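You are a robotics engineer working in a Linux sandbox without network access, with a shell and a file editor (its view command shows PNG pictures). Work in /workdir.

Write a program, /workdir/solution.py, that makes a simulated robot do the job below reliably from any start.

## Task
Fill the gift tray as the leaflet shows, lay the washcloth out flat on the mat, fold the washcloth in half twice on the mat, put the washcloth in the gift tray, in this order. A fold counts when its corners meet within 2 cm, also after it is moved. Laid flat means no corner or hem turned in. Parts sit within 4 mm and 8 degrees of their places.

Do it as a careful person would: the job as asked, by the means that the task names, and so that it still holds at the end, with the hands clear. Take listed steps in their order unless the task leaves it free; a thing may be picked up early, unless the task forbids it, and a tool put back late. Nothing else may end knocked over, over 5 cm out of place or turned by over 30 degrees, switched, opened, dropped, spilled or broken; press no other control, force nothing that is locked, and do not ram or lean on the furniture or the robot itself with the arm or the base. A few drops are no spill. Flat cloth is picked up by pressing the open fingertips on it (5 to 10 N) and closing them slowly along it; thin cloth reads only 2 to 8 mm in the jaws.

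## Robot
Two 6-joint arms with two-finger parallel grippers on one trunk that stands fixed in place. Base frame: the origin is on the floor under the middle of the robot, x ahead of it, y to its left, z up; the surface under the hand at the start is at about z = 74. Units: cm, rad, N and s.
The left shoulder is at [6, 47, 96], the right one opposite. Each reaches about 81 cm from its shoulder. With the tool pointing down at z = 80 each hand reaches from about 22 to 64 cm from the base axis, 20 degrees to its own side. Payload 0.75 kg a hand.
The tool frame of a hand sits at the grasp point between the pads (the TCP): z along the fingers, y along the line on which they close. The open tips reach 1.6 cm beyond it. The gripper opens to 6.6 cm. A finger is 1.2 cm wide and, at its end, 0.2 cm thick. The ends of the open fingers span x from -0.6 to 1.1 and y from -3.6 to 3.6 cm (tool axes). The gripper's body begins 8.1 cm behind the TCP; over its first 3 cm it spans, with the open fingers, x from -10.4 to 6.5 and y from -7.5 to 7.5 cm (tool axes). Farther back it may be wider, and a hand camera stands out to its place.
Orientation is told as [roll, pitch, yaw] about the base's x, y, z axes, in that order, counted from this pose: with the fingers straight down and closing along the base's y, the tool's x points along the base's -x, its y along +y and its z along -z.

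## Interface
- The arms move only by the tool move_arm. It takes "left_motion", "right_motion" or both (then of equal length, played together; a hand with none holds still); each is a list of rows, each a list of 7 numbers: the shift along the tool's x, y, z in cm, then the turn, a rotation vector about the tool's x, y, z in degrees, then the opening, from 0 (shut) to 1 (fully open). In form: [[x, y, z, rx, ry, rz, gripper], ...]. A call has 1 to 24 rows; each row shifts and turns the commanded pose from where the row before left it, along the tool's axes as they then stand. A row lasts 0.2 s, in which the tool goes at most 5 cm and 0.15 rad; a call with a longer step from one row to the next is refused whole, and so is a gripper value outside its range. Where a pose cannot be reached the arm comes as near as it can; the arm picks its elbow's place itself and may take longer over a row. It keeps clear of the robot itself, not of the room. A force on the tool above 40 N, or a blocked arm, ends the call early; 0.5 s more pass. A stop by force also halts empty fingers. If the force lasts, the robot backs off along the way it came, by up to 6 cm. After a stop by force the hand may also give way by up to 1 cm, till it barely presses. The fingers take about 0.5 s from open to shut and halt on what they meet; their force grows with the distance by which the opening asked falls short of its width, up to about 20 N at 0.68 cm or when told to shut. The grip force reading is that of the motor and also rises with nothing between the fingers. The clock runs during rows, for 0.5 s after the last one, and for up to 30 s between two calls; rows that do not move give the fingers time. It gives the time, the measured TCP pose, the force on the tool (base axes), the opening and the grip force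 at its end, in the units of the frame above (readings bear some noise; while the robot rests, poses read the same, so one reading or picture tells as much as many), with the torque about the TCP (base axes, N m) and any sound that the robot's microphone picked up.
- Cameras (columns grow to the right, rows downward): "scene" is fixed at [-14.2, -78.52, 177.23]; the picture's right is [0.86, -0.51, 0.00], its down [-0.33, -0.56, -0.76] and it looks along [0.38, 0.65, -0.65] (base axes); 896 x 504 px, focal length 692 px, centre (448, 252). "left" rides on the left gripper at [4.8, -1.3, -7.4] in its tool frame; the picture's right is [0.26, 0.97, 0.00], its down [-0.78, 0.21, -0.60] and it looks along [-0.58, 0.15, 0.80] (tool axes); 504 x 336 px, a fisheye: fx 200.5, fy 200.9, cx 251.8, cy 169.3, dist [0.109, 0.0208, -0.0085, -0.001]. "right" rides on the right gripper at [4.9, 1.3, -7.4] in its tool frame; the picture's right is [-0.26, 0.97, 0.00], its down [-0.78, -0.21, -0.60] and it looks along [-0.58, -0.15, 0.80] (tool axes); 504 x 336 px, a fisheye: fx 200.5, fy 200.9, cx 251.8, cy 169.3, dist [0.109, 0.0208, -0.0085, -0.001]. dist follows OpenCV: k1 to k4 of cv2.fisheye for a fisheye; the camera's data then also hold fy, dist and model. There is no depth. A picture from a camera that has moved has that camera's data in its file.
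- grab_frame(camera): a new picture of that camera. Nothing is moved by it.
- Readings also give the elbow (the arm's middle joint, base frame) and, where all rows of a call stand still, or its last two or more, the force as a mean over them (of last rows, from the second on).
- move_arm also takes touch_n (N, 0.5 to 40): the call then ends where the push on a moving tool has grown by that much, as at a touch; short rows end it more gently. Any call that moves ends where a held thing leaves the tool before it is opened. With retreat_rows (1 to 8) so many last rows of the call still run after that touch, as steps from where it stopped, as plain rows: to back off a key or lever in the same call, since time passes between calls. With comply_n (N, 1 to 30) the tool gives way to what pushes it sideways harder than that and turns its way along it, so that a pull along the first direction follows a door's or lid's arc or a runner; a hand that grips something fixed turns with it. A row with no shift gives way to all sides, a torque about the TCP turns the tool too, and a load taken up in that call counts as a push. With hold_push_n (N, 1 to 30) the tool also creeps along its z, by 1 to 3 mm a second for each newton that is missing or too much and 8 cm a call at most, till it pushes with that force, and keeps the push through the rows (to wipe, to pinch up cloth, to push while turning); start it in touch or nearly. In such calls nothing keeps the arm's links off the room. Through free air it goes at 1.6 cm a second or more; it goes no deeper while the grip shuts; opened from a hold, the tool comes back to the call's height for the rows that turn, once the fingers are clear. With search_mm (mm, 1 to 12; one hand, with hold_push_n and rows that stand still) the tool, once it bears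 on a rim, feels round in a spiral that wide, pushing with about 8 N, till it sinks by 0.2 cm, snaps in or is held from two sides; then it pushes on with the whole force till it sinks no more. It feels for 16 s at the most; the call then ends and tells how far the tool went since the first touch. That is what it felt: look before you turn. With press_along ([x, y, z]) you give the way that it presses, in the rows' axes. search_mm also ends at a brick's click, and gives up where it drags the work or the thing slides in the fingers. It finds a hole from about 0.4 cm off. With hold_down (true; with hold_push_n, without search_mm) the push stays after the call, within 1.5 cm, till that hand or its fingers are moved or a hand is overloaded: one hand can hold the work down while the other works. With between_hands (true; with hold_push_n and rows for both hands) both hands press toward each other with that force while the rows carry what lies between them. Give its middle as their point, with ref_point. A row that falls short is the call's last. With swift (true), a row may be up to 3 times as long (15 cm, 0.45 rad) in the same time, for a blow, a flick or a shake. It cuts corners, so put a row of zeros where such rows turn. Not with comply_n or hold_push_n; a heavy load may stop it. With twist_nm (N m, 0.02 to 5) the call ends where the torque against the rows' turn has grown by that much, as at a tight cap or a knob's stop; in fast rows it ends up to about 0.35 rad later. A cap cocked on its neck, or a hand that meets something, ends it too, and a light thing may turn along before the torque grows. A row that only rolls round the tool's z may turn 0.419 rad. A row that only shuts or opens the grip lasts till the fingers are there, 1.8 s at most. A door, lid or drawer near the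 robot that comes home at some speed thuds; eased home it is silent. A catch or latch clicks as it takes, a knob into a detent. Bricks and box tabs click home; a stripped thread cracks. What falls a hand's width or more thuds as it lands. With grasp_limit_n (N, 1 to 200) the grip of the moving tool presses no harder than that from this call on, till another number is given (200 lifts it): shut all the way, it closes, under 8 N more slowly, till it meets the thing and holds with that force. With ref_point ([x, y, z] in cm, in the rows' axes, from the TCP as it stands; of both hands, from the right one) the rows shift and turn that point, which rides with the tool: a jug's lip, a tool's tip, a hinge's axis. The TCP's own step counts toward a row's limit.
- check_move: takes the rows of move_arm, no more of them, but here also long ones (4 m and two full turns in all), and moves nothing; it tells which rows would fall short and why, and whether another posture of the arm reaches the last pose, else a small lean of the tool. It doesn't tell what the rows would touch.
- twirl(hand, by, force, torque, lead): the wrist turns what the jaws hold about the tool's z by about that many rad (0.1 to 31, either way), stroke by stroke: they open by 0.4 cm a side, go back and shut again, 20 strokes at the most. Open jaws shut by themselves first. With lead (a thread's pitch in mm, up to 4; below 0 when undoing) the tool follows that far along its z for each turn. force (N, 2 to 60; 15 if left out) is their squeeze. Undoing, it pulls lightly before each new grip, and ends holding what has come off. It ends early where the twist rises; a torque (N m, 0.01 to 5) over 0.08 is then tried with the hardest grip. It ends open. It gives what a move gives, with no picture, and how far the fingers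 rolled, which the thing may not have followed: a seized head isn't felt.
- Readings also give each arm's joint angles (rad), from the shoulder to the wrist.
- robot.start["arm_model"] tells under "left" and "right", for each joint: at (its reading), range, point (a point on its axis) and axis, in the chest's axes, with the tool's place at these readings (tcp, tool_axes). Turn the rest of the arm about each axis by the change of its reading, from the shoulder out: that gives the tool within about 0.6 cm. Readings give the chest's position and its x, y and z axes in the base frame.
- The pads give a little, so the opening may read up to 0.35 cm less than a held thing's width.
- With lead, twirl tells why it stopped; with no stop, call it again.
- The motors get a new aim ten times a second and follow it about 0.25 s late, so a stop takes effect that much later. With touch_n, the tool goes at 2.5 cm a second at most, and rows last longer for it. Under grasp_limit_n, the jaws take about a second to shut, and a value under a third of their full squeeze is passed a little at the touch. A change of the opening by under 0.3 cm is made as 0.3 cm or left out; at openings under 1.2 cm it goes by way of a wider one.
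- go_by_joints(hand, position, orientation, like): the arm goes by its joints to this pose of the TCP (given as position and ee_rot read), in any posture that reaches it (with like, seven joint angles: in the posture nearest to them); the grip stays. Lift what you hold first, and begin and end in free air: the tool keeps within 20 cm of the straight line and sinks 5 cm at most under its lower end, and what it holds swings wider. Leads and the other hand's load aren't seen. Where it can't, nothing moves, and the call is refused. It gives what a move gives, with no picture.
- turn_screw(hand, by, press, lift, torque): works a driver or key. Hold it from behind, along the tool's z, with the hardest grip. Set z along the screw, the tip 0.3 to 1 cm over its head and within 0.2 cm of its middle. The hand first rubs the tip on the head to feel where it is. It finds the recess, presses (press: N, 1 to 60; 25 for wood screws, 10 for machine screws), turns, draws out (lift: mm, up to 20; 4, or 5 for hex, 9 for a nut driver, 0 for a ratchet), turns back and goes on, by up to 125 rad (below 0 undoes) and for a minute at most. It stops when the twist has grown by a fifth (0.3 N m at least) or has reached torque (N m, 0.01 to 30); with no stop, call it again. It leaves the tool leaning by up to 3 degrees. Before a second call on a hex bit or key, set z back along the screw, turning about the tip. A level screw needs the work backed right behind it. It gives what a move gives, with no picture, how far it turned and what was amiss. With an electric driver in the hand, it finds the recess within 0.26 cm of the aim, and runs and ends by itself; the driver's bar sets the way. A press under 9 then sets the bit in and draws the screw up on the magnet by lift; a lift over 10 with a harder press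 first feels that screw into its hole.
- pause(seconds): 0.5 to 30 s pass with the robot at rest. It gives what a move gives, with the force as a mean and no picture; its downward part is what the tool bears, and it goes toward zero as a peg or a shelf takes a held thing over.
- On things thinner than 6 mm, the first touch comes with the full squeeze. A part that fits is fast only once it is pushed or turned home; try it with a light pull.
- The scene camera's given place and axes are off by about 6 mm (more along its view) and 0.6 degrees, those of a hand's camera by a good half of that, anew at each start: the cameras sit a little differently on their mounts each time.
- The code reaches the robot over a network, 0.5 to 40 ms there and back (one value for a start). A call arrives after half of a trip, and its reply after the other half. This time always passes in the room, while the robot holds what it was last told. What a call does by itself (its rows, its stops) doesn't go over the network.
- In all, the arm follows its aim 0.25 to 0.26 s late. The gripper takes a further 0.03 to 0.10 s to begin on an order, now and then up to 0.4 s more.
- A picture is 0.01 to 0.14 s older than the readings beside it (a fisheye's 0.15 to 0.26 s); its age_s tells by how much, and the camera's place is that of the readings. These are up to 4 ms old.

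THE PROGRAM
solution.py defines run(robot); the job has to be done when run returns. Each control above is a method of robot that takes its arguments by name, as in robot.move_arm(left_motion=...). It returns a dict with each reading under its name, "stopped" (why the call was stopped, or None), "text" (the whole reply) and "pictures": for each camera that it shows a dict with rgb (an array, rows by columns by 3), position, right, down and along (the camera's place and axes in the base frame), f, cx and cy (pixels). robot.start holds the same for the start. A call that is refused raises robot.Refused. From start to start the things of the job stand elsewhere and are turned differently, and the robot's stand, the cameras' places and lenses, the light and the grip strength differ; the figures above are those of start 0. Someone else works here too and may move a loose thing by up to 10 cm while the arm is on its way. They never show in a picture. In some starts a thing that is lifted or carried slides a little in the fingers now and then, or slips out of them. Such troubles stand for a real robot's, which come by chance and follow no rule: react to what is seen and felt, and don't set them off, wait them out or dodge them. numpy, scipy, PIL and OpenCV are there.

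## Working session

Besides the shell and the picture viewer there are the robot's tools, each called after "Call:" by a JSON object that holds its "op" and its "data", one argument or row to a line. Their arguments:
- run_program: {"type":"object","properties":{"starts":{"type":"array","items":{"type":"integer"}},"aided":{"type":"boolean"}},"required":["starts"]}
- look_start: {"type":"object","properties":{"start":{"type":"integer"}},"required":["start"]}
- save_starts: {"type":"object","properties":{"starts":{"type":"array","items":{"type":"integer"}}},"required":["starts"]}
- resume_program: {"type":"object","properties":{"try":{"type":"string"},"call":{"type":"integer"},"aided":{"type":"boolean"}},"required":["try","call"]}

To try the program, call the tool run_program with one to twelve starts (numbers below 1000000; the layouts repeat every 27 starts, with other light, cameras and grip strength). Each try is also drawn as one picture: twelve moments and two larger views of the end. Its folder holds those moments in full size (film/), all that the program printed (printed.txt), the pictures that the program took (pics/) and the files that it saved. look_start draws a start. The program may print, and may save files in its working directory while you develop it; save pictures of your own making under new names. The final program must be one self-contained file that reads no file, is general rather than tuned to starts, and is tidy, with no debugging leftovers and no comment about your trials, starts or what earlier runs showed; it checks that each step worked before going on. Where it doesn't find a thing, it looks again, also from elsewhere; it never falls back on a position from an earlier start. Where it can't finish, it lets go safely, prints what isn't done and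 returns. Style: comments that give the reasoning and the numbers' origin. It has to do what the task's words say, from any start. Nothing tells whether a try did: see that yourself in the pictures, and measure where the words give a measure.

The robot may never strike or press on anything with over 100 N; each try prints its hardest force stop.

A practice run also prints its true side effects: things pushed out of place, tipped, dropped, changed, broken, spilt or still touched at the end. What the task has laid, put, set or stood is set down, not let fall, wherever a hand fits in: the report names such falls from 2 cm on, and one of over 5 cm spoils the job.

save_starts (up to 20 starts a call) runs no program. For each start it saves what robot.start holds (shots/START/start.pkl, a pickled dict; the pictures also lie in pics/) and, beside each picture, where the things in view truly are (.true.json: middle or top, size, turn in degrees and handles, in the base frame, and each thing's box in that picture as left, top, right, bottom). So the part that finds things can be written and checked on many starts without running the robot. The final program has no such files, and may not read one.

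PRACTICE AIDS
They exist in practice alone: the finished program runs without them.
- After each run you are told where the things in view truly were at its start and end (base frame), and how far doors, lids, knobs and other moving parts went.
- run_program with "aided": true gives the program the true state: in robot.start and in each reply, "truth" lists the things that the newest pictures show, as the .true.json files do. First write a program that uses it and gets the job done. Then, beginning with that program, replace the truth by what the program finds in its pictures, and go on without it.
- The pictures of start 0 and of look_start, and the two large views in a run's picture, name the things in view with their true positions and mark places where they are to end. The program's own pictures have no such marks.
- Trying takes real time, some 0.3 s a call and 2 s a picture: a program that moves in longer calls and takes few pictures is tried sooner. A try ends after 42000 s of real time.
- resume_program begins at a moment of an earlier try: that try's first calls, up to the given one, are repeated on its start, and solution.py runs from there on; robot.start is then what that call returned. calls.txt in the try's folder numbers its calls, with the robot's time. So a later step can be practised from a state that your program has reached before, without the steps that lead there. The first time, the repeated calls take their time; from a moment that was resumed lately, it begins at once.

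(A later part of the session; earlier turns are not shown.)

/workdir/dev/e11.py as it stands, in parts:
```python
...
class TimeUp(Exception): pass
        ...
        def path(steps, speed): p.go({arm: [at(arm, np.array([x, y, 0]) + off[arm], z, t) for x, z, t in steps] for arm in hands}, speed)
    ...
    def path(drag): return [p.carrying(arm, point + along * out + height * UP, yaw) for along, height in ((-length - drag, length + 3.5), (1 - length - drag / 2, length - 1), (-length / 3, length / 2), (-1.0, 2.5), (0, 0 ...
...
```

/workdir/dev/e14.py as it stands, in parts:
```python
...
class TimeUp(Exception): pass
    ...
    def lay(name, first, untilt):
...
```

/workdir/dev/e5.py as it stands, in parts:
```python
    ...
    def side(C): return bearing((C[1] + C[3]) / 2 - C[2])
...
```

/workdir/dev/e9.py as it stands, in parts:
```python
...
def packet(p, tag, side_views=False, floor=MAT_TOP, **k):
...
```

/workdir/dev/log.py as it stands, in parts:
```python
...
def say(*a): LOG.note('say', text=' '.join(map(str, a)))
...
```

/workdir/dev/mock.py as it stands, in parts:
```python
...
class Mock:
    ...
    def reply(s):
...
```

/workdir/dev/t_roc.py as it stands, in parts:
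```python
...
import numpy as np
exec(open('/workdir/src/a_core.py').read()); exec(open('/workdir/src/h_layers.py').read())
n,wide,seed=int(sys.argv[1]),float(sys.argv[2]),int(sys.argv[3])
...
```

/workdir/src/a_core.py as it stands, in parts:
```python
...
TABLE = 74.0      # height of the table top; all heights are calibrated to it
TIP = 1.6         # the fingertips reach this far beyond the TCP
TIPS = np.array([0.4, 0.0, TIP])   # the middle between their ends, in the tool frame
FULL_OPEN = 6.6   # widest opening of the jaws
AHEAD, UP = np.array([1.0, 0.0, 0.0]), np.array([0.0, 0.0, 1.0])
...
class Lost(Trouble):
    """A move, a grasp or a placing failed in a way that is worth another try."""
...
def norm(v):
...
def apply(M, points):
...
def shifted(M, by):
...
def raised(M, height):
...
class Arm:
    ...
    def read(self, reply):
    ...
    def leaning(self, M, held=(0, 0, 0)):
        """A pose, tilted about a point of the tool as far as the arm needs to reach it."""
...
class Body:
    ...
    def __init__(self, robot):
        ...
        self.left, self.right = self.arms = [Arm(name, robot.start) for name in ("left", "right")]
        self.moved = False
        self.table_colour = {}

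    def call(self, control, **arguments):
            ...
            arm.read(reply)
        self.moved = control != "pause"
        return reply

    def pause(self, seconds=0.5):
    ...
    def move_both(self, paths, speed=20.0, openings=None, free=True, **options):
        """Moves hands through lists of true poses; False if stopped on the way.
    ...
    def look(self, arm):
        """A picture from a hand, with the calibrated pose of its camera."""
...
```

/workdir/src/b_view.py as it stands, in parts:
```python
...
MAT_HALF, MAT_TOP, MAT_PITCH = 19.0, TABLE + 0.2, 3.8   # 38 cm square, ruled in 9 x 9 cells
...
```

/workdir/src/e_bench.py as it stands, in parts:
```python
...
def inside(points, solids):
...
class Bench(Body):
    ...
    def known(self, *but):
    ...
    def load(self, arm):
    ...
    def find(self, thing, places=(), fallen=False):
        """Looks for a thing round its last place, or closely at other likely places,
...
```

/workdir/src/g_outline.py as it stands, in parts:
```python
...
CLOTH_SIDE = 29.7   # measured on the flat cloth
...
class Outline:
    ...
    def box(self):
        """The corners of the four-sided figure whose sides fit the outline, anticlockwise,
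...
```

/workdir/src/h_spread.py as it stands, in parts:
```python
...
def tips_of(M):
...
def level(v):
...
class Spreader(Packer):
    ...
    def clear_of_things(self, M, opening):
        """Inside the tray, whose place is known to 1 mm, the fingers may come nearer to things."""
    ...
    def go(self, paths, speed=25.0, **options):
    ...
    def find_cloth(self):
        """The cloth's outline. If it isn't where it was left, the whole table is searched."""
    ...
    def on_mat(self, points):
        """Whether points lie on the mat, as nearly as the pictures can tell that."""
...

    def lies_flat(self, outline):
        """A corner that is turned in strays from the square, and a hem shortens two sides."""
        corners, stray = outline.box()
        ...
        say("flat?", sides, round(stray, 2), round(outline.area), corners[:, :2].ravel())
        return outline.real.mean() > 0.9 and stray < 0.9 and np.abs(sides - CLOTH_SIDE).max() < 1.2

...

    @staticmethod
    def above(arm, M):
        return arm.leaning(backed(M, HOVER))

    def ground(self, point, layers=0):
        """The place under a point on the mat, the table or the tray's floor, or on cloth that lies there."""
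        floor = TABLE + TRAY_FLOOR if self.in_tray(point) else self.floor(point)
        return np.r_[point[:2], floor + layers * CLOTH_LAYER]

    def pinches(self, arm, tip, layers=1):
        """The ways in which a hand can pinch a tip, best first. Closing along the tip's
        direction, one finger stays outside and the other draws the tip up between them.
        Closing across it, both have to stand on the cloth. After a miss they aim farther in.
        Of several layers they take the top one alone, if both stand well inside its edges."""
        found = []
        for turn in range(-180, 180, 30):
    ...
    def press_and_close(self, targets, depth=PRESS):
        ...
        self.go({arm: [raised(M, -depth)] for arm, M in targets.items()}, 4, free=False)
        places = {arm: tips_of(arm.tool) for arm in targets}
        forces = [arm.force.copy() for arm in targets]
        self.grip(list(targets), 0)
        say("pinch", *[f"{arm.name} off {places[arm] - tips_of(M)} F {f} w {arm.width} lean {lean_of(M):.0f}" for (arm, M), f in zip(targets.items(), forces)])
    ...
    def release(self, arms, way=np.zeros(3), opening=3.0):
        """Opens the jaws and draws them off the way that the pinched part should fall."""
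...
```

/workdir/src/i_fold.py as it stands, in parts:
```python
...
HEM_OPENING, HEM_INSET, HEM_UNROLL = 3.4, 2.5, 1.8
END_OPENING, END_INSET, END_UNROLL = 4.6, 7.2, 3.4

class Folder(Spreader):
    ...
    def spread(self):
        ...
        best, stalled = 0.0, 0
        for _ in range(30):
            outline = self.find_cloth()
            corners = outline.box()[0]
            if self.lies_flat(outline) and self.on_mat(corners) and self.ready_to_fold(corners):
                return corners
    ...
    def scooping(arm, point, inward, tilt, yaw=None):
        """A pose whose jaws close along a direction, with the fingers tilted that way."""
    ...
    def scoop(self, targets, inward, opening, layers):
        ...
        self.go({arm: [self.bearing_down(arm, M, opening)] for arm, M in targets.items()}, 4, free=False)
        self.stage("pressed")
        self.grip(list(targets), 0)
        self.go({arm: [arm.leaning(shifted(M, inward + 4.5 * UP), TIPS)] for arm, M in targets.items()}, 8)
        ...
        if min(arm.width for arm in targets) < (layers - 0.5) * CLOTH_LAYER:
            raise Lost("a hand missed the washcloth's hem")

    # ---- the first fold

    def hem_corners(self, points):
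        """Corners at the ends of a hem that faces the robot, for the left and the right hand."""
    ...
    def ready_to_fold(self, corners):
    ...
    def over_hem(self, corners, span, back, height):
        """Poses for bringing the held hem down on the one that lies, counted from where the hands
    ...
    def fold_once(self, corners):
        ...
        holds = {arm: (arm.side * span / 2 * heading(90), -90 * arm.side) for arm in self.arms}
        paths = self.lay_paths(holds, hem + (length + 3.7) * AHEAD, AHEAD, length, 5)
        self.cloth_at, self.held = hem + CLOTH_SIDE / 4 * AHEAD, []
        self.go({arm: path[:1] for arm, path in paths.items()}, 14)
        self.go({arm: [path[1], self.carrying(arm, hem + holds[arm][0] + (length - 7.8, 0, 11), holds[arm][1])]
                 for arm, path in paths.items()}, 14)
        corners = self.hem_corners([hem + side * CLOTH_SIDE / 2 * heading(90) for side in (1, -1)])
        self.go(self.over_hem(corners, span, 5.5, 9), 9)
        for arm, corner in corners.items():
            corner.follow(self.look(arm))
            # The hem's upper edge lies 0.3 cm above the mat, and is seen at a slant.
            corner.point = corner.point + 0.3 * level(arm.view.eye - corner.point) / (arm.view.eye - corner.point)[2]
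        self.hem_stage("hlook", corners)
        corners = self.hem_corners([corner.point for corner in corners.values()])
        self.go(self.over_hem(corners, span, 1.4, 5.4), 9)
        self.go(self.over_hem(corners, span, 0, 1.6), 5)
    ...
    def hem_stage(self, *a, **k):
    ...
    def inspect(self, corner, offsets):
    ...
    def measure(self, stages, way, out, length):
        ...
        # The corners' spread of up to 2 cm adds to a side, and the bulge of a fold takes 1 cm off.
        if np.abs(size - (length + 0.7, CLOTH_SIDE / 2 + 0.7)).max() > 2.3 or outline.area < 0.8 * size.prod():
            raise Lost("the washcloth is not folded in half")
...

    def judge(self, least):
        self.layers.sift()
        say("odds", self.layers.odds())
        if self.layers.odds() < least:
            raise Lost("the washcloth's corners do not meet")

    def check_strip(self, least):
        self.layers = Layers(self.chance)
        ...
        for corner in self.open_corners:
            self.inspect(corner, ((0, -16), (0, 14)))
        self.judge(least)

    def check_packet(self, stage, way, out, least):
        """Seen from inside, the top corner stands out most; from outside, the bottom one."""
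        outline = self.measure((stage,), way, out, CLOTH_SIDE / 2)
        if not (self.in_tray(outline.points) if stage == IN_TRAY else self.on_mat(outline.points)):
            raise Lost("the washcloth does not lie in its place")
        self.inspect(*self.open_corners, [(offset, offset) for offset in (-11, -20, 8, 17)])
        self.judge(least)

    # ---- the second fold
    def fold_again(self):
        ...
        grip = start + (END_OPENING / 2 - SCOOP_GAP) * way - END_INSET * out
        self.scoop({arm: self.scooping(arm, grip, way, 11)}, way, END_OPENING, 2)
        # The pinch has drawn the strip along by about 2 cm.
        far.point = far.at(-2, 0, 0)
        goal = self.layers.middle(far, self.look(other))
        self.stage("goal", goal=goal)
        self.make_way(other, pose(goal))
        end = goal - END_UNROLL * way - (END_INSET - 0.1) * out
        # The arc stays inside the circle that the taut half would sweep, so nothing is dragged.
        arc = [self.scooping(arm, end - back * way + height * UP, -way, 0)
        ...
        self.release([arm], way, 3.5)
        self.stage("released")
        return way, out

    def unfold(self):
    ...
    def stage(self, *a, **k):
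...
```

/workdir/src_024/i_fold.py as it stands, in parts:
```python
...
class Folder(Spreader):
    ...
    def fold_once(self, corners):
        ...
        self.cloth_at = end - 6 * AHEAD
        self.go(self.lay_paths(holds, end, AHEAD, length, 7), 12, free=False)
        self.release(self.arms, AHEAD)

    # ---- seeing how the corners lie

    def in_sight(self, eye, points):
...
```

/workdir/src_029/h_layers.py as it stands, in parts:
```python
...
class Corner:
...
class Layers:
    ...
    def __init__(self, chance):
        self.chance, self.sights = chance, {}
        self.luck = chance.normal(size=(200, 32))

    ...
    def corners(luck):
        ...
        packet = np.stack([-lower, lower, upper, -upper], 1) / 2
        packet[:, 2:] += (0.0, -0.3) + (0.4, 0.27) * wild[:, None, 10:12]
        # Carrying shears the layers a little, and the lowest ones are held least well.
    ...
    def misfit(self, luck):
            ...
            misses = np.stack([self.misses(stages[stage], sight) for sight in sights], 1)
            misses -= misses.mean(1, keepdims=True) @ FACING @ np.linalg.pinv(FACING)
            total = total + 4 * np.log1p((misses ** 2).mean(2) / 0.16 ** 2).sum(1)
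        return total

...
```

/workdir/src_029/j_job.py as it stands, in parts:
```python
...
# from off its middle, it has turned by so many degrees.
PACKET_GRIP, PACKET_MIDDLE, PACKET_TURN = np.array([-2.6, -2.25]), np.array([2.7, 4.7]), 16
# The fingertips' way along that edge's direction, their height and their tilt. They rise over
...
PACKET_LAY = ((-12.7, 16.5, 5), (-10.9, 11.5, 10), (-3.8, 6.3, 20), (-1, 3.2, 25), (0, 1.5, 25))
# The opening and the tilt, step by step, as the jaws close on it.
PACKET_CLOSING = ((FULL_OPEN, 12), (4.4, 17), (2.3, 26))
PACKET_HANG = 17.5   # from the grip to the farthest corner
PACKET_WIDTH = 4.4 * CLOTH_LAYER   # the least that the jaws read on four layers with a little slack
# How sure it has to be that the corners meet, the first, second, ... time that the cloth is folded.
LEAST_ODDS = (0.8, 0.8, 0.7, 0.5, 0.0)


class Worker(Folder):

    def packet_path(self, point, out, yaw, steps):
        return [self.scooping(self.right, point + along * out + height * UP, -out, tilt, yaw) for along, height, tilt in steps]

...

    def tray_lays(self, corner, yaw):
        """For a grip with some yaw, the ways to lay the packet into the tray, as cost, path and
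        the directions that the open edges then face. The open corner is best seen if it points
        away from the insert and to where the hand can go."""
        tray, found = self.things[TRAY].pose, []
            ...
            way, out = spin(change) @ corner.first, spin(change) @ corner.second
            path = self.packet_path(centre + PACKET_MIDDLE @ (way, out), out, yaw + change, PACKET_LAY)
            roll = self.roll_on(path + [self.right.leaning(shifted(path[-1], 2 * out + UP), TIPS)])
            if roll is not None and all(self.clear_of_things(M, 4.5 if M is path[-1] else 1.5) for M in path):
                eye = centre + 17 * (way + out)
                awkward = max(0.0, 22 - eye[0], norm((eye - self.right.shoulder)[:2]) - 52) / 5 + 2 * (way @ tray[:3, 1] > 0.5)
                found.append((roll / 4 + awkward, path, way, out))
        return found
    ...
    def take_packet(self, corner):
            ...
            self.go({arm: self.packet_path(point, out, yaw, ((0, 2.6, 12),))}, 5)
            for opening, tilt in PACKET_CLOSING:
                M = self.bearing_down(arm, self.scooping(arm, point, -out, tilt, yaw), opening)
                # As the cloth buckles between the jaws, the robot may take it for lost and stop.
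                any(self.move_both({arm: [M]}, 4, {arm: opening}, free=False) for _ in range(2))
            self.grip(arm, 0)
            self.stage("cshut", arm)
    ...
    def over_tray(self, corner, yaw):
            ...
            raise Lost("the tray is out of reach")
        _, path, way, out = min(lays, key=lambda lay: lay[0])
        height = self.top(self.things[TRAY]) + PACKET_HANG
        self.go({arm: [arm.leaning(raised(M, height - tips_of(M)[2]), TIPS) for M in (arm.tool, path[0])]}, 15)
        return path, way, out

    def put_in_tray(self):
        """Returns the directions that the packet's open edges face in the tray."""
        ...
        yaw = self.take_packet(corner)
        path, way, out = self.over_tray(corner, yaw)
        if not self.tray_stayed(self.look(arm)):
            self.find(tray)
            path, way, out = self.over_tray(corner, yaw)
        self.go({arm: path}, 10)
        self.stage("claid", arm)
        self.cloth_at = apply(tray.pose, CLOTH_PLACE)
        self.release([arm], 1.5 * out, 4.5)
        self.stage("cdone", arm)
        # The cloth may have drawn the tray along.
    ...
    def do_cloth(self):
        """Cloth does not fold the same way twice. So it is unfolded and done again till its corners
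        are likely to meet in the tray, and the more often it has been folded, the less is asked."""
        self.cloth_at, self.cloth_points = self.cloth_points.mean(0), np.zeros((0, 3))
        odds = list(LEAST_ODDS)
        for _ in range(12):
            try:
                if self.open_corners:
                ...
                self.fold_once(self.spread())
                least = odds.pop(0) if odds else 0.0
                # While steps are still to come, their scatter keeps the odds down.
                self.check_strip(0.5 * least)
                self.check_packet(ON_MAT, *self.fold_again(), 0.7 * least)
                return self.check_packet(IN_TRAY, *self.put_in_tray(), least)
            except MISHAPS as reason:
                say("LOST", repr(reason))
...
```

```bash
cd /workdir
python3 - <<'E'
import re
def sub(path, old, new, count=1):
    s=open(path).read(); assert s.count(old)>=1, (path, old); assert count!=1 or s.count(old)==1, (path, old, s.count(old)); open(path,'w').write(s.replace(old,new))
# 1 flat tolerance
sub('src/h_spread.py','''    def lies_flat(self, outline):
        """A corner that is turned in strays from the square, and a hem shortens two sides."""''','''    def lies_flat(self, outline, within):
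        """A corner that is turned in strays from the square, and a hem shortens two sides."""''')
sub('src/h_spread.py','np.abs(sides - CLOTH_SIDE).max() < 1.2','np.abs(sides - CLOTH_SIDE).max() < within')
sub('src/i_fold.py','''        for _ in range(30):
            outline = self.find_cloth()
            corners = outline.box()[0]
            if self.lies_flat(outline) and self.on_mat(corners) and self.ready_to_fold(corners):''','''        for lays in range(30):
            outline = self.find_cloth()
            corners = outline.box()[0]
            # A tucked hem takes 1.1 cm or more off a side. If sides stay a little short, the cloth is so.
            if self.lies_flat(outline, min(0.9 + 0.05 * lays, 1.3)) and self.on_mat(corners) and self.ready_to_fold(corners):''')
# 2 fold once
sub('src/i_fold.py','''AHEAD, length, 5)
        self.cloth_at, self.held = hem + CLOTH_SIDE / 4 * AHEAD, []
        self.go({arm: path[:1] for arm, path in paths.items()}, 14)
''','''AHEAD, length, 7)
        self.cloth_at, self.held = hem + CLOTH_SIDE / 4 * AHEAD, []
        self.go({arm: path[:1] for arm, path in paths.items()}, 14)
        self.pause(2)   # the cloth is slow to come to hang straight
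''')
sub('src/i_fold.py','''        self.go(self.over_hem(corners, span, 5.5, 9), 9)
        for arm, corner in corners.items():
            corner.follow(self.look(arm))
            # The hem's upper edge lies 0.3 cm above the mat, and is seen at a slant.
            corner.point = corner.point + 0.3 * level(arm.view.eye - corner.point) / (arm.view.eye - corner.point)[2]
        self.hem_stage("hlook", corners)
        corners = self.hem_corners([corner.point for corner in corners.values()])
''','''        # A first look from far back tells how near the hands may come without dragging the lower hem.
        for back, height in ((11, 11), (6.2, 9)):
            self.go(self.over_hem(corners, span, back, height), 9)
            for arm, corner in corners.items():
                corner.follow(self.look(arm))
                # The hem's upper edge lies 0.3 cm above the mat, and is seen at a slant.
                corner.point = corner.point + 0.3 * level(arm.view.eye - corner.point) / (arm.view.eye - corner.point)[2]
            self.hem_stage("hlook", corners)
            corners = self.hem_corners([corner.point for corner in corners.values()])
''')
# 3 measure
sub('src/i_fold.py','''        if np.abs(size - (length + 0.7, CLOTH_SIDE / 2 + 0.7)).max() > 2.3 or outline.area < 0.8 * size.prod():''','''        if np.abs(size - (length + 0.7, CLOTH_SIDE / 2 + 0.7)).max() > 2.3 or outline.area < 0.88 * length * CLOTH_SIDE / 2:''')
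# 4 scoop, fold again
sub('src/i_fold.py','END_OPENING, END_INSET, END_UNROLL = 4.6, 7.2, 3.4','END_OPENING, END_INSET, END_UNROLL = 4.6, 7.2, 3.1')
sub('src/i_fold.py','''    @staticmethod
    def bearing_down(arm, M, opening):
        """A pose lowered till the lower fingertip presses on the mat with about 10 N. Against
        a table the arm gives 1 cm to 22 N at 45 cm from its shoulder, and to 10 N at 58 cm."""
        lowest = apply(M, [[x, side * opening / 2, TIP] for x in (-0.1, 0.9) for side in (1, -1)])[:, 2].min()
        depth = np.clip(0.45 * (norm((M[:3, 3] - arm.shoulder)[:2]) / 45) ** 3, 0.35, 0.9)
        return raised(M, MAT_TOP - depth - lowest)

    def scoop(self, targets, inward, opening, layers):
        """Presses one fingertip on the cloth and the other on the mat outside its hem, and shuts them."""
''','''    @staticmethod
    def lowered(M, opening, height):
        """A pose moved up or down till the lower fingertip is at a height."""
        return raised(M, height - apply(M, [[x, side * opening / 2, TIP] for x in (-0.1, 0.9) for side in (1, -1)])[:, 2].min())

    def bearing_down(self, arm, M, opening):
        """A pose lowered till the lower fingertip presses on the mat with about 10 N. Against
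        a table the arm gives 1 cm to 22 N at 45 cm from its shoulder, and to 10 N at 58 cm."""
        depth = np.clip(0.45 * (norm((M[:3, 3] - arm.shoulder)[:2]) / 45) ** 3, 0.35, 0.9)
        return self.lowered(M, opening, MAT_TOP - depth)

    def scoop(self, targets, inward, opening, layers):
        """Presses one fingertip on the cloth and the other on the mat outside its hem, and
        shuts them. Returns where the hands came down."""
''')
sub('src/i_fold.py','''        self.stage("pressed")
''','''        places = {arm: tips_of(arm.tool) for arm in targets}
        self.stage("pressed")
''')
sub('src/i_fold.py','''            raise Lost("a hand missed the washcloth's hem")
''','''            raise Lost("a hand missed the washcloth's hem")
        return places
''')
sub('src/i_fold.py','''        self.scoop({arm: self.scooping(arm, grip, way, 11)}, way, END_OPENING, 2)
''','''        grip = self.scoop({arm: self.scooping(arm, grip, way, 11)}, way, END_OPENING, 2)[arm]
''')
sub('src/i_fold.py','''        end = goal - END_UNROLL * way - (END_INSET - 0.1) * out
''','''        # The corners keep their distance from the grip, less 0.35 cm that the pinch gathers.
        end = goal - END_UNROLL * way + ((grip - start) @ out + 0.35) * out
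''')
sub('src/i_fold.py','''        self.stage("goal", goal=goal)
''','''        self.stage("goal", goal=goal)
        self.layers.anchor = goal + 0.1 * (way + out)
''')
# 5 estimator
sub('src/h_layers.py','''        self.chance, self.sights = chance, {}
''','''        self.chance, self.sights, self.places, self.anchor = chance, {}, {}, None
''')
E
grep -n "def search\|\.last\|def say\|say(" src/*.py | wc -l; sed -n 1,80p dev/log.py; cat dev/xc.py | head -60
```

```text
28


# ---- development only: logging wrapper ----
import pickle, traceback, time
np.set_printoptions(precision=2, suppress=True, linewidth=200)
class Logged:
    def __init__(s, robot):
        s.r = robot; s.start = robot.start; s.Refused = robot.Refused; s.log = [('start', {}, robot.start)]
        s.truth = {a['name'] + ('_goal' if 'top' in a and a['name'] == 'gift tray' else ''): a for a in robot.start.get('truth') or []}
        s.time = 0; s.n = 0
    def __getattr__(s, name):
        f = getattr(s.r, name)
        def g(**k):
            r = f(**k); s.n += 1; s.log.append((name, k, r)); s.time = r.get('time', s.time)
            for a in r.get('truth') or []:
                s.truth[a['name'] + ('_goal' if 'top' in a and a['name'] == 'gift tray' else '')] = a
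            if r.get('stopped'): s.note('say', text='STOP ' + str(r['stopped']))
            if 'out of reach' in r['text']: s.note('say', text='SHORT ' + str([l for l in r['text'].split(chr(10)) if 'out of reach' in l]))
            return r
        return g
    def note(s, tag, **k): s.log.append(('note', dict(tag=tag, n=s.n, time=s.time, **k), {}))
    def save(s):
        pics = [p for _, _, r in s.log[1:] for p in (r.get('pictures') or {}).values()]
        for k in range(0, len(pics), 70):
            pickle.dump([cv2.imencode('.png', np.ascontiguousarray(p['rgb']))[1] for p in pics[k:k + 70]], open(f'pics_{k // 70}.pkl', 'wb'))
        for k, p in enumerate(pics): p['rgb'] = k
        pickle.dump(s.log, open('log.pkl', 'wb'))
LOG = None
_look = Body.look
def _logged_look(self, arm):
    v = _look(self, arm)
    LOG.note('view', arm=arm.name, q=v.q, errors=arm.errors.copy(), mounts=list(arm.mounts), width=arm.width, camera=v.camera, tool=v.tool, colour=self.table_colour[arm.name])
    return v
Body.look = _logged_look
def say(*a): LOG.note('say', text=' '.join(map(str, a)))
def logged(main):
    def run(robot):
        global LOG
        LOG = Logged(robot); t0 = time.time()
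        try: main(LOG)
        except Exception as e: LOG.note('say', text=traceback.format_exc()); print('EXC', repr(e))
        finally:
            LOG.save(); print('sim', LOG.time, 'real', round(time.time() - t0), 'cpu', round(time.process_time()))
    return run
def TP(name):
    a = LOG.truth[name]; return upright(*a['centre'], a.get('yaw', 0))
# ---- shared aided helpers ----
LAYOUT = {(37.8,-21.3):0,(40.0,-38.2):1,(42.8,-43.3):2,(38.8,-28.6):3,(55.7,-30.6):4,(45.0,-24.3):5,(36.4,-34.5):6,(44.0,-43.5):7,(47.2,-35.2):8,(44.5,-37.8):9,(44.6,-36.6):10,(34.9,-35.0):11,(55.2,-41.1):12,(52.0,-37.7):13,(40.7,-28.6):14,(43.8,-26.4):15,(46.8,-44.6):16,(45.4,-29.7):17,(37.3,-45.2):18,(37.4,-45.6):19,(45.6,-44.9):20,(45.2,-51.8):21,(45.4,-45.3):22,(44.0,-23.1):23,(54.1,-34.1):24,(39.1,-32.8):25,(44.0,-46.5):26}
def layout():
    c = LOG.truth['gift tray']['centre'][:2]
    return LAYOUT[min(LAYOUT, key=lambda k: norm(np.array(k) - c))]
def near(yaw, to, period=180): return to + wrap(yaw - to, period)
def viewing(arm, point, distance, yaw, tilt=0.0, ahead=8.0):
    point = np.array(point, float)
    for t in range(int(tilt), 80, 3):
        M = arm.hand(point, yaw, t)
        d = M[:3, :3] @ np.array([-np.sin(np.radians(ahead)), 0, np.cos(np.radians(ahead))])
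        M[:3, 3] = point - distance * d - M[:3, :3] @ arm.mount()[:3, 3]
        if arm.solve(M) is not None: return M
    raise Trouble('no view')
def start_aided(robot):
    global G, MAT
    b = Body(robot); MAT, views = calibrate(b)
    LOG.note('cal', mat=MAT, errors={a.name: a.errors for a in b.arms}, mounts={a.name: a.mounts for a in b.arms})
    G = MAT @ inv(upright(*LOG.truth['mat']['top'], 0))
    return b
def scene(b, tag, show=True):
    if b.moved: b.pause()
    b.robot.grab_frame(camera='scene'); w = LOG.truth['washcloth']; LOG.note('scene', name=tag)
    C = apply(G, w['own_corners'])
    if show: say(tag, (C - MAT[:3, 3]).round(1).tolist(), w['lies_open'])
    return C
TN={'tray':'gift tray','insert':'wooden insert','candle':'lavender candle','bottle':'bath salts bottle','lip balm':'lip balm','soap':'honey soap','card':'gift card','card rest':'card rest'}
def tpose(name):
    a = LOG.truth[TN[name]]; return G @ upright(*a['centre'], a['yaw']) @ pose((0, 0, -a['size'][2] / 2))
def audit(p, tag):
    o = []
    for t in p.known():
        if TN[t.name] in LOG.truth:
            e = to_six(inv(tpose(t.name)) @ t.pose); o.append(f'{t.name[:6]} {e[0]:.2f},{e[1]:.2f},{e[2]:.2f},{np.degrees(e[5]):.0f}d')
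    say('audit', tag, ' | '.join(o))
_refit = Bench.refit
def refit(self, thing, view, *a):
    ok = _refit(self, thing, view, *a)
    if TN[thing.name] in LOG.truth and LOG.truth[TN[thing.name]].get('tilt', 0) < 3:
        e = to_six(inv(tpose(thing.name)) @ thing.pose); say('   vs truth', e[:3], round(np.degrees(e[5]), 1))
    return ok
Bench.refit = refit
```

```bash
cd /workdir; python3 - <<'E'
def sub(path, old, new):
    s=open(path).read(); assert s.count(old)==1, (path, old, s.count(old)); open(path,'w').write(s.replace(old,new))
sub('src/h_layers.py','self.chance, self.sights, self.places, self.anchor = chance, {}, {}, None','self.chance, self.sights, self.base = chance, {}, None')
sub('src/h_layers.py','''            misses -= misses.mean(1, keepdims=True) @ FACING @ np.linalg.pinv(FACING)
            total = total + 4 * np.log1p((misses ** 2).mean(2) / 0.16 ** 2).sum(1)
''','''            shifts = misses @ np.linalg.pinv(FACING).T
            misses -= shifts.mean(1, keepdims=True) @ FACING.T
            total = total + 4 * np.log1p((misses ** 2).mean(2) / 0.16 ** 2).sum(1)
            if stage == ON_MAT:   # the lower pair is still where it was seen before the fold, to 0.25 cm
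                drift = stages[stage][:, :2, :2].mean(1) + shifts[:, 0] - self.base
                total = total + 3 * np.log1p((drift ** 2).sum(1) / 0.5 ** 2)
''')
sub('src/h_layers.py','''        packet[:, 2:] += (0.0, -0.3) + (0.4, 0.27) * wild[:, None, 10:12]''','''        packet[:, 2:] += (0.45, 0.3) * wild[:, None, 10:12]''')
sub('src/i_fold.py','''        self.layers.anchor = goal + 0.1 * (way + out)
''','')
sub('src/i_fold.py','''    def check_packet(self, stage, way, out, least):
        """Seen from inside, the top corner stands out most; from outside, the bottom one."""
''','''    def check_packet(self, least, stage, way, out, base=None):
        """Seen from inside, the top corner stands out most; from outside, the bottom one.
        `base` is the place of the lower pair of corners, if that is known."""
''')
sub('src/i_fold.py','''        self.inspect(*self.open_corners, [(offset, offset) for offset in (-11, -20, 8, 17)])
        self.judge(least)
''','''        corner, = self.open_corners
        self.inspect(corner, [(offset, offset) for offset in PACKET_VIEWS[stage]])
        if base is not None:
            self.layers.base = ((base - corner.point) @ corner.axes)[:2]
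        self.judge(least)
''')
sub('src/i_fold.py','''END_OPENING, END_INSET, END_UNROLL = 4.6, 7.2, 3.1
''','''END_OPENING, END_INSET, END_UNROLL = 4.6, 7.2, 3.1
# How far outside the packet's open corners the camera goes. After the carry the top layer
# arches where it was gripped, and hides them from inside.
PACKET_VIEWS = {ON_MAT: (-11, -20, 8, 17), IN_TRAY: (8, 17)}
''')
sub('src/i_fold.py','''        self.stage("released")
        return way, out
''','''        self.stage("released")
        return way, out, goal + 0.1 * (way + out)   # the fold pushes the lower half on by 1 mm
''')
# carry
sub('src/j_job.py','''np.array([-2.6, -2.25]), np.array([2.7, 4.7]), 16''','''np.array([-2.4, -2.25]), np.array([3.4, 4.2]), 15''')
sub('src/j_job.py','''# The opening and the tilt, step by step, as the jaws close on it.
PACKET_CLOSING =''','''# The opening and the tilt, step by step, as the jaws close on it. They open the same way back.
PACKET_JAWS =''')
sub('src/j_job.py','''# How sure it has to be that the corners meet, the first, second, ... time that the cloth is folded.
LEAST_ODDS = (0.8, 0.8, 0.7, 0.5, 0.0)
''','''# How sure it has to be that the corners meet, by the robot's clock (s): no surer than the tries
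# that there is still time for are likely to make it. A try takes 300 s; none begins after the last time.
PATIENCE = (900, 1400, 1750, 2100), (0.75, 0.6, 0.0, 0.0)
''')
sub('src/j_job.py','''    def tray_lays(self, corner, yaw):
        """For a grip with some yaw, the ways to lay the packet into the tray, as cost, path and
        the directions that the open edges then face. The open corner is best seen if it points
        away from the insert and to where the hand can go."""''','''    def work_jaws(self, steps):
        """Takes the right hand through some poses, each with an opening. As the cloth
        buckles between the jaws, the robot may take it for lost and stop."""
        for M, opening in steps:
            any(self.move_both({self.right: [M]}, 4, {self.right: opening}, free=False) for _ in range(2))

    def tray_lays(self, corner, yaw):
        """For a grip with some yaw, the ways to lay the packet into the tray, as cost, path, the steps
        for letting go and the directions that the open edges then face. The open corner is best
        seen if it points away from the insert and to where the hand can go."""''')
sub('src/j_job.py','''            path = self.packet_path(centre + PACKET_MIDDLE @ (way, out), out, yaw + change, PACKET_LAY)
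            roll = self.roll_on(path + [self.right.leaning(shifted(path[-1], 2 * out + UP), TIPS)])
            if roll is not None and all(self.clear_of_things(M, 4.5 if M is path[-1] else 1.5) for M in path):
''','''            point = centre + PACKET_MIDDLE @ (way, out)
            path = self.packet_path(point, out, yaw + change, PACKET_LAY)
            steps = [(self.lowered(self.scooping(self.right, point, -out, tilt, yaw + change), opening, TABLE + TRAY_FLOOR + 0.2), opening)
                     for opening, tilt in PACKET_JAWS[::-1]]
            roll = self.roll_on(path + [M for M, _ in steps])
            if roll is not None and all(self.clear_of_things(raised(M, 0.4), opening) for M, opening in [(M, 1.5) for M in path] + steps):
''')
sub('src/j_job.py','found.append((roll / 4 + awkward, path, way, out))','found.append((roll / 4 + awkward, path, steps, way, out))')
sub('src/j_job.py','''            for opening, tilt in PACKET_CLOSING:
                M = self.bearing_down(arm, self.scooping(arm, point, -out, tilt, yaw), opening)
                # As the cloth buckles between the jaws, the robot may take it for lost and stop.
                any(self.move_both({arm: [M]}, 4, {arm: opening}, free=False) for _ in range(2))
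''','''            self.work_jaws([(self.bearing_down(arm, self.scooping(arm, point, -out, tilt, yaw), opening), opening)
                            for opening, tilt in PACKET_JAWS])
''')
sub('src/j_job.py','''        _, path, way, out = min(lays, key=lambda lay: lay[0])
''','''        _, path, *rest = min(lays, key=lambda lay: lay[0])
''')
sub('src/j_job.py','''        return path, way, out

    def put_in_tray''','''        return path, *rest

    def put_in_tray''')
sub('src/j_job.py','''        path, way, out = self.over_tray(corner, yaw)
        if not self.tray_stayed(self.look(arm)):
            self.find(tray)
            path, way, out = self.over_tray(corner, yaw)
''','''        path, steps, way, out = self.over_tray(corner, yaw)
        if not self.tray_stayed(self.look(arm)):
            self.find(tray)
            path, steps, way, out = self.over_tray(corner, yaw)
''')
sub('src/j_job.py','''        self.release([arm], 1.5 * out, 4.5)
''','''        # The outer finger draws the layers flat again, as it gathered them.
        self.work_jaws(steps)
        self.release([arm], 0.5 * out, FULL_OPEN)
''')
sub('src/j_job.py','''        are likely to meet in the tray, and the more often it has been folded, the less is asked."""''','''        are likely to meet in the tray, and the later it gets, the less is asked."""''')
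sub('src/j_job.py','''        odds = list(LEAST_ODDS)
        for _ in range(12):
            try:''','''        for _ in range(20):
            if self.time > PATIENCE[0][-1]:
                break
            try:''')
sub('src/j_job.py','''                least = odds.pop(0) if odds else 0.0
                # While steps are still to come, their scatter keeps the odds down.
                self.check_strip(0.5 * least)
                self.check_packet(ON_MAT, *self.fold_again(), 0.7 * least)
                return self.check_packet(IN_TRAY, *self.put_in_tray(), least)
''','''                # While steps are still to come, their scatter keeps the odds down.
                self.check_strip(0.6)
                self.check_packet(0.85, ON_MAT, *self.fold_again())
                return self.check_packet(0.85, IN_TRAY, *self.put_in_tray())
''')
sub('src/i_fold.py','''    def judge(self, least):
        self.layers.sift()
        say("odds", self.layers.odds())
        if self.layers.odds() < least:''','''    def judge(self, strictness):
        self.layers.sift()
        say("odds", self.layers.odds())
        if self.layers.odds() < strictness * np.interp(self.time, *PATIENCE):''')
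sub('src/i_fold.py','''    def check_strip(self, least):''','''    def check_strip(self, strictness):''')
sub('src/i_fold.py','''            self.inspect(corner, ((0, -16), (0, 14)))
        self.judge(least)''','''            self.inspect(corner, ((0, -16), (0, 14)))
        self.judge(strictness)''')
sub('src/i_fold.py','def check_packet(self, least,','def check_packet(self, strictness,')
sub('src/i_fold.py','''[:2]
        self.judge(least)''','''[:2]
        self.judge(strictness)''')
s=open('src/j_job.py').read(); i=s.index('# How sure it has to be'); j=s.index('\n\n\nclass Worker'); block=s[i:j+1]; open('src/j_job.py','w').write(s[:i-1]+s[j:])
sub('src/i_fold.py','''IN_TRAY: (8, 17)}
''','''IN_TRAY: (8, 17)}
'''+block)
sub('src/a_core.py','''        self.moved = False
        self.table_colour = {}''','''        self.moved, self.time = False, robot.start["time"]
        self.table_colour = {}''')
sub('src/a_core.py','''        self.moved = control != "pause"
''','''        self.moved, self.time = control != "pause", reply["time"]
''')
E
grep -n "\.push(" src/*.py; cat dev/t_mock18.py; python3 -c "
import pickle; s=pickle.load(open('/workdir/runs/029_start423/log.pkl','rb')); print(s[0][2]['time'], s[1][2].get('time'))"
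```

```text
"""Kinematic mock of the cloth loop: reach problems and exceptions."""
import sys,os,time; sys.path.insert(0,'/workdir/dev'); sys.path.insert(0,'/workdir'); os.chdir('/tmp')
import solution as S, numpy as np, traceback, cv2
from mock import Mock
Real=S.Outline
class Fake(Real):
    def __init__(s,poly):
        P=np.c_[poly,np.full(len(poly),74.45)]; P=np.r_[P,P[:1]]; L=np.r_[0,np.cumsum(S.norm(np.diff(P,axis=0)))]; m=np.arange(0,L[-1],S.CELL)
        s.points=S.gaussian_filter1d(np.array([np.interp(m,L,a) for a in P.T]).T,1.2,axis=0,mode='wrap'); s.real=np.ones(len(m),bool); s.middle=s.points.mean(0); s.area=cv2.contourArea(np.float32(poly))
def rect(c,a,b,yaw=0): return S.apply(S.upright(c[0],c[1],74.45,yaw),S.rectangle(0,0,a,b,0))
_rep=S.report; S.print=lambda *a:None
args=sys.argv[1:]; V=os.environ.get('V')
S.Layers.sift=lambda s:None
for n in [int(a) for a in args] or S.ORDER:
    m=Mock(S,n); S.LOG=S.Logged(m); S.G=np.eye(4); p=S.Worker(S.LOG); p.mat=S.upright(*S.LOG.truth['mat']['top'],0); S.LIMIT=int(os.environ.get('LIMIT',480))
    for a in p.arms: a.lag=lambda q,w:np.zeros(6); a.lose_aim()
    T=p.things; T[S.TRAY].settle(S.tpose('tray'),None); 'card rest' in S.LOG.truth and T[S.REST].settle(S.tpose('card rest'),None)
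    sh=p.tray_shift(); T[S.TRAY].settle(S.shifted(T[S.TRAY].pose,sh),None); T[S.INSERT].settle(S.tpose('insert'),None)
    T[S.INSERT].settle(T[S.TRAY].pose@S.BAY,T[S.TRAY])
    for g in S.GIFTS+(S.CARD,): T[g].settle(T[S.INSERT].pose@S.SEATS[g],T[S.INSERT])
    m.held={'left':1.2,'right':1.2}; ev=[f'mat {p.mat[0,3]:.0f},{p.mat[1,3]:.0f}']; t0=time.process_time()
    def look(a): a.view=S.View(m.start['pictures'][a.name],a.tool@a.mount(),a); a.view.balance(np.array([150.,180,150])); return a.view
    p.look=look; p.spot=lambda *a,**k:True; p.refit=lambda *a:True; p.seated=lambda *a:True
    p.find=lambda *a,**k:None; ts=p.tray_stayed; p.tray_stayed=lambda v:(ts(v),True)[1]; S.audit=lambda *a:None
    st=dict(size=(29.7,29.7,9),at=None,C=np.zeros((4,3)))
    def poly():
        a,b,y=st['size']; return rect(p.cloth_at if st['at'] is None else st['at'],a,b,y)
    def outline(views,area,*a):
        o=Fake(poly()[:,:2])
        if len(views)==1 and a: o.real=(views[0].at(views[0].clear,o.points)>0.99)
        return o
    S.Outline=outline
    def truth():
        P=poly(); S.LOG.truth['washcloth']['centre']=P.mean(0)
        if st['size'][1]<20: return P[np.argmax(P[:,:2]@(-1,-p.folding_arm().side))]+np.random.normal(0,0.3,(4,3)),0.25
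        return P,1.0
    S.cloth_truth=truth
    S.LOG.truth['washcloth']=dict(corners=[[0,0,0]]*4,centre=[0,0,0]); m.tr[:]=[a for a in m.tr if a['name']!='washcloth']
    def report(tag,**k):
        if V and tag in('pressed','down','cshut','claid'): ev.append(f"{tag}:{k['lean']}{np.round(k['tip'][:2]).tolist()}")
        if tag=='inspect': ev.append(f"i{k['stage']}:{len(k['sights'])}")
        if tag=='hlook' or tag=='lifted' and st['size'][0]>20: st['size']=(15.3,29.8,0); st['at']=None
        if tag=='released': st['size']=(15.3,15.3,0)
        if tag=='cdone': ev.append(str(k['variant'])+':'+str(k['lean']))
        if tag=='cdone' and p.in_tray(p.cloth_at): st['size']=(15.3,15.3,S.yaw_of(T[S.TRAY].pose))
        return _rep(tag,**k)
    S.report=report
    sp=p.span; p.span=lambda:min(sp(),26.6); mb=p.move_both
    def move_both(paths,*a,**k):
        for arm,path in paths.items():
            for M in path:
                if p.clashes(M,S.hand_solids(3,0.1),p.obstacles()): ev.append(f'CLASH{arm.name[0]}{M[:3,3].round()}')
                if arm.meets_plate(M): ev.append(f'PLATE{arm.name[0]}{M[:3,3].round()}')
                if S.apply(M,S.HAND_CORNERS[S.HAND_CORNERS[:,2]<-2])[:,2].min()<74.8: ev.append('LOW')
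        r=mb(paths,*a,**k)
        if p.hands_meet({}) and abs(p.left.tool[2,3]-p.right.tool[2,3])<20: ev.append(f'MEET{p.left.tool[:3,3].round()}{p.right.tool[:3,3].round()}')
        return r
    p.move_both=move_both
    def after(name,size):
        f=getattr(p,name)
        def g(*a,**k):
            st['at']=poly().mean(0); r=f(*a,**k); st['size']=size or st['size']; st['at']=None; ev.append(name.split('_')[-1]); return r
        setattr(p,name,g)
    after('fold_once',(15.3,29.8,0)); after('lay_from_one',(14,33,60)); after('lay_from_two',(29.7,29.7,1))
    p.cloth_points=rect(p.cloth_centre(),1,1); st['size']=(29.7,29.7,1)
    try: S.cloth_main(p,n)
    except S.TimeUp: pass
    except Exception: ev.append(traceback.format_exc()[-500:])
    p.stand_clear()
    print(n,' '.join(ev).replace('.0',''),'t',round(m.t),'cpu',round(time.process_time()-t0),sorted({e[1]['text'][:70] for e in S.LOG.log if e[0]=='note' and e[1].get('text','')[:4] in('LOST','cann','shor')}),flush=True)
0.0 1.6
```

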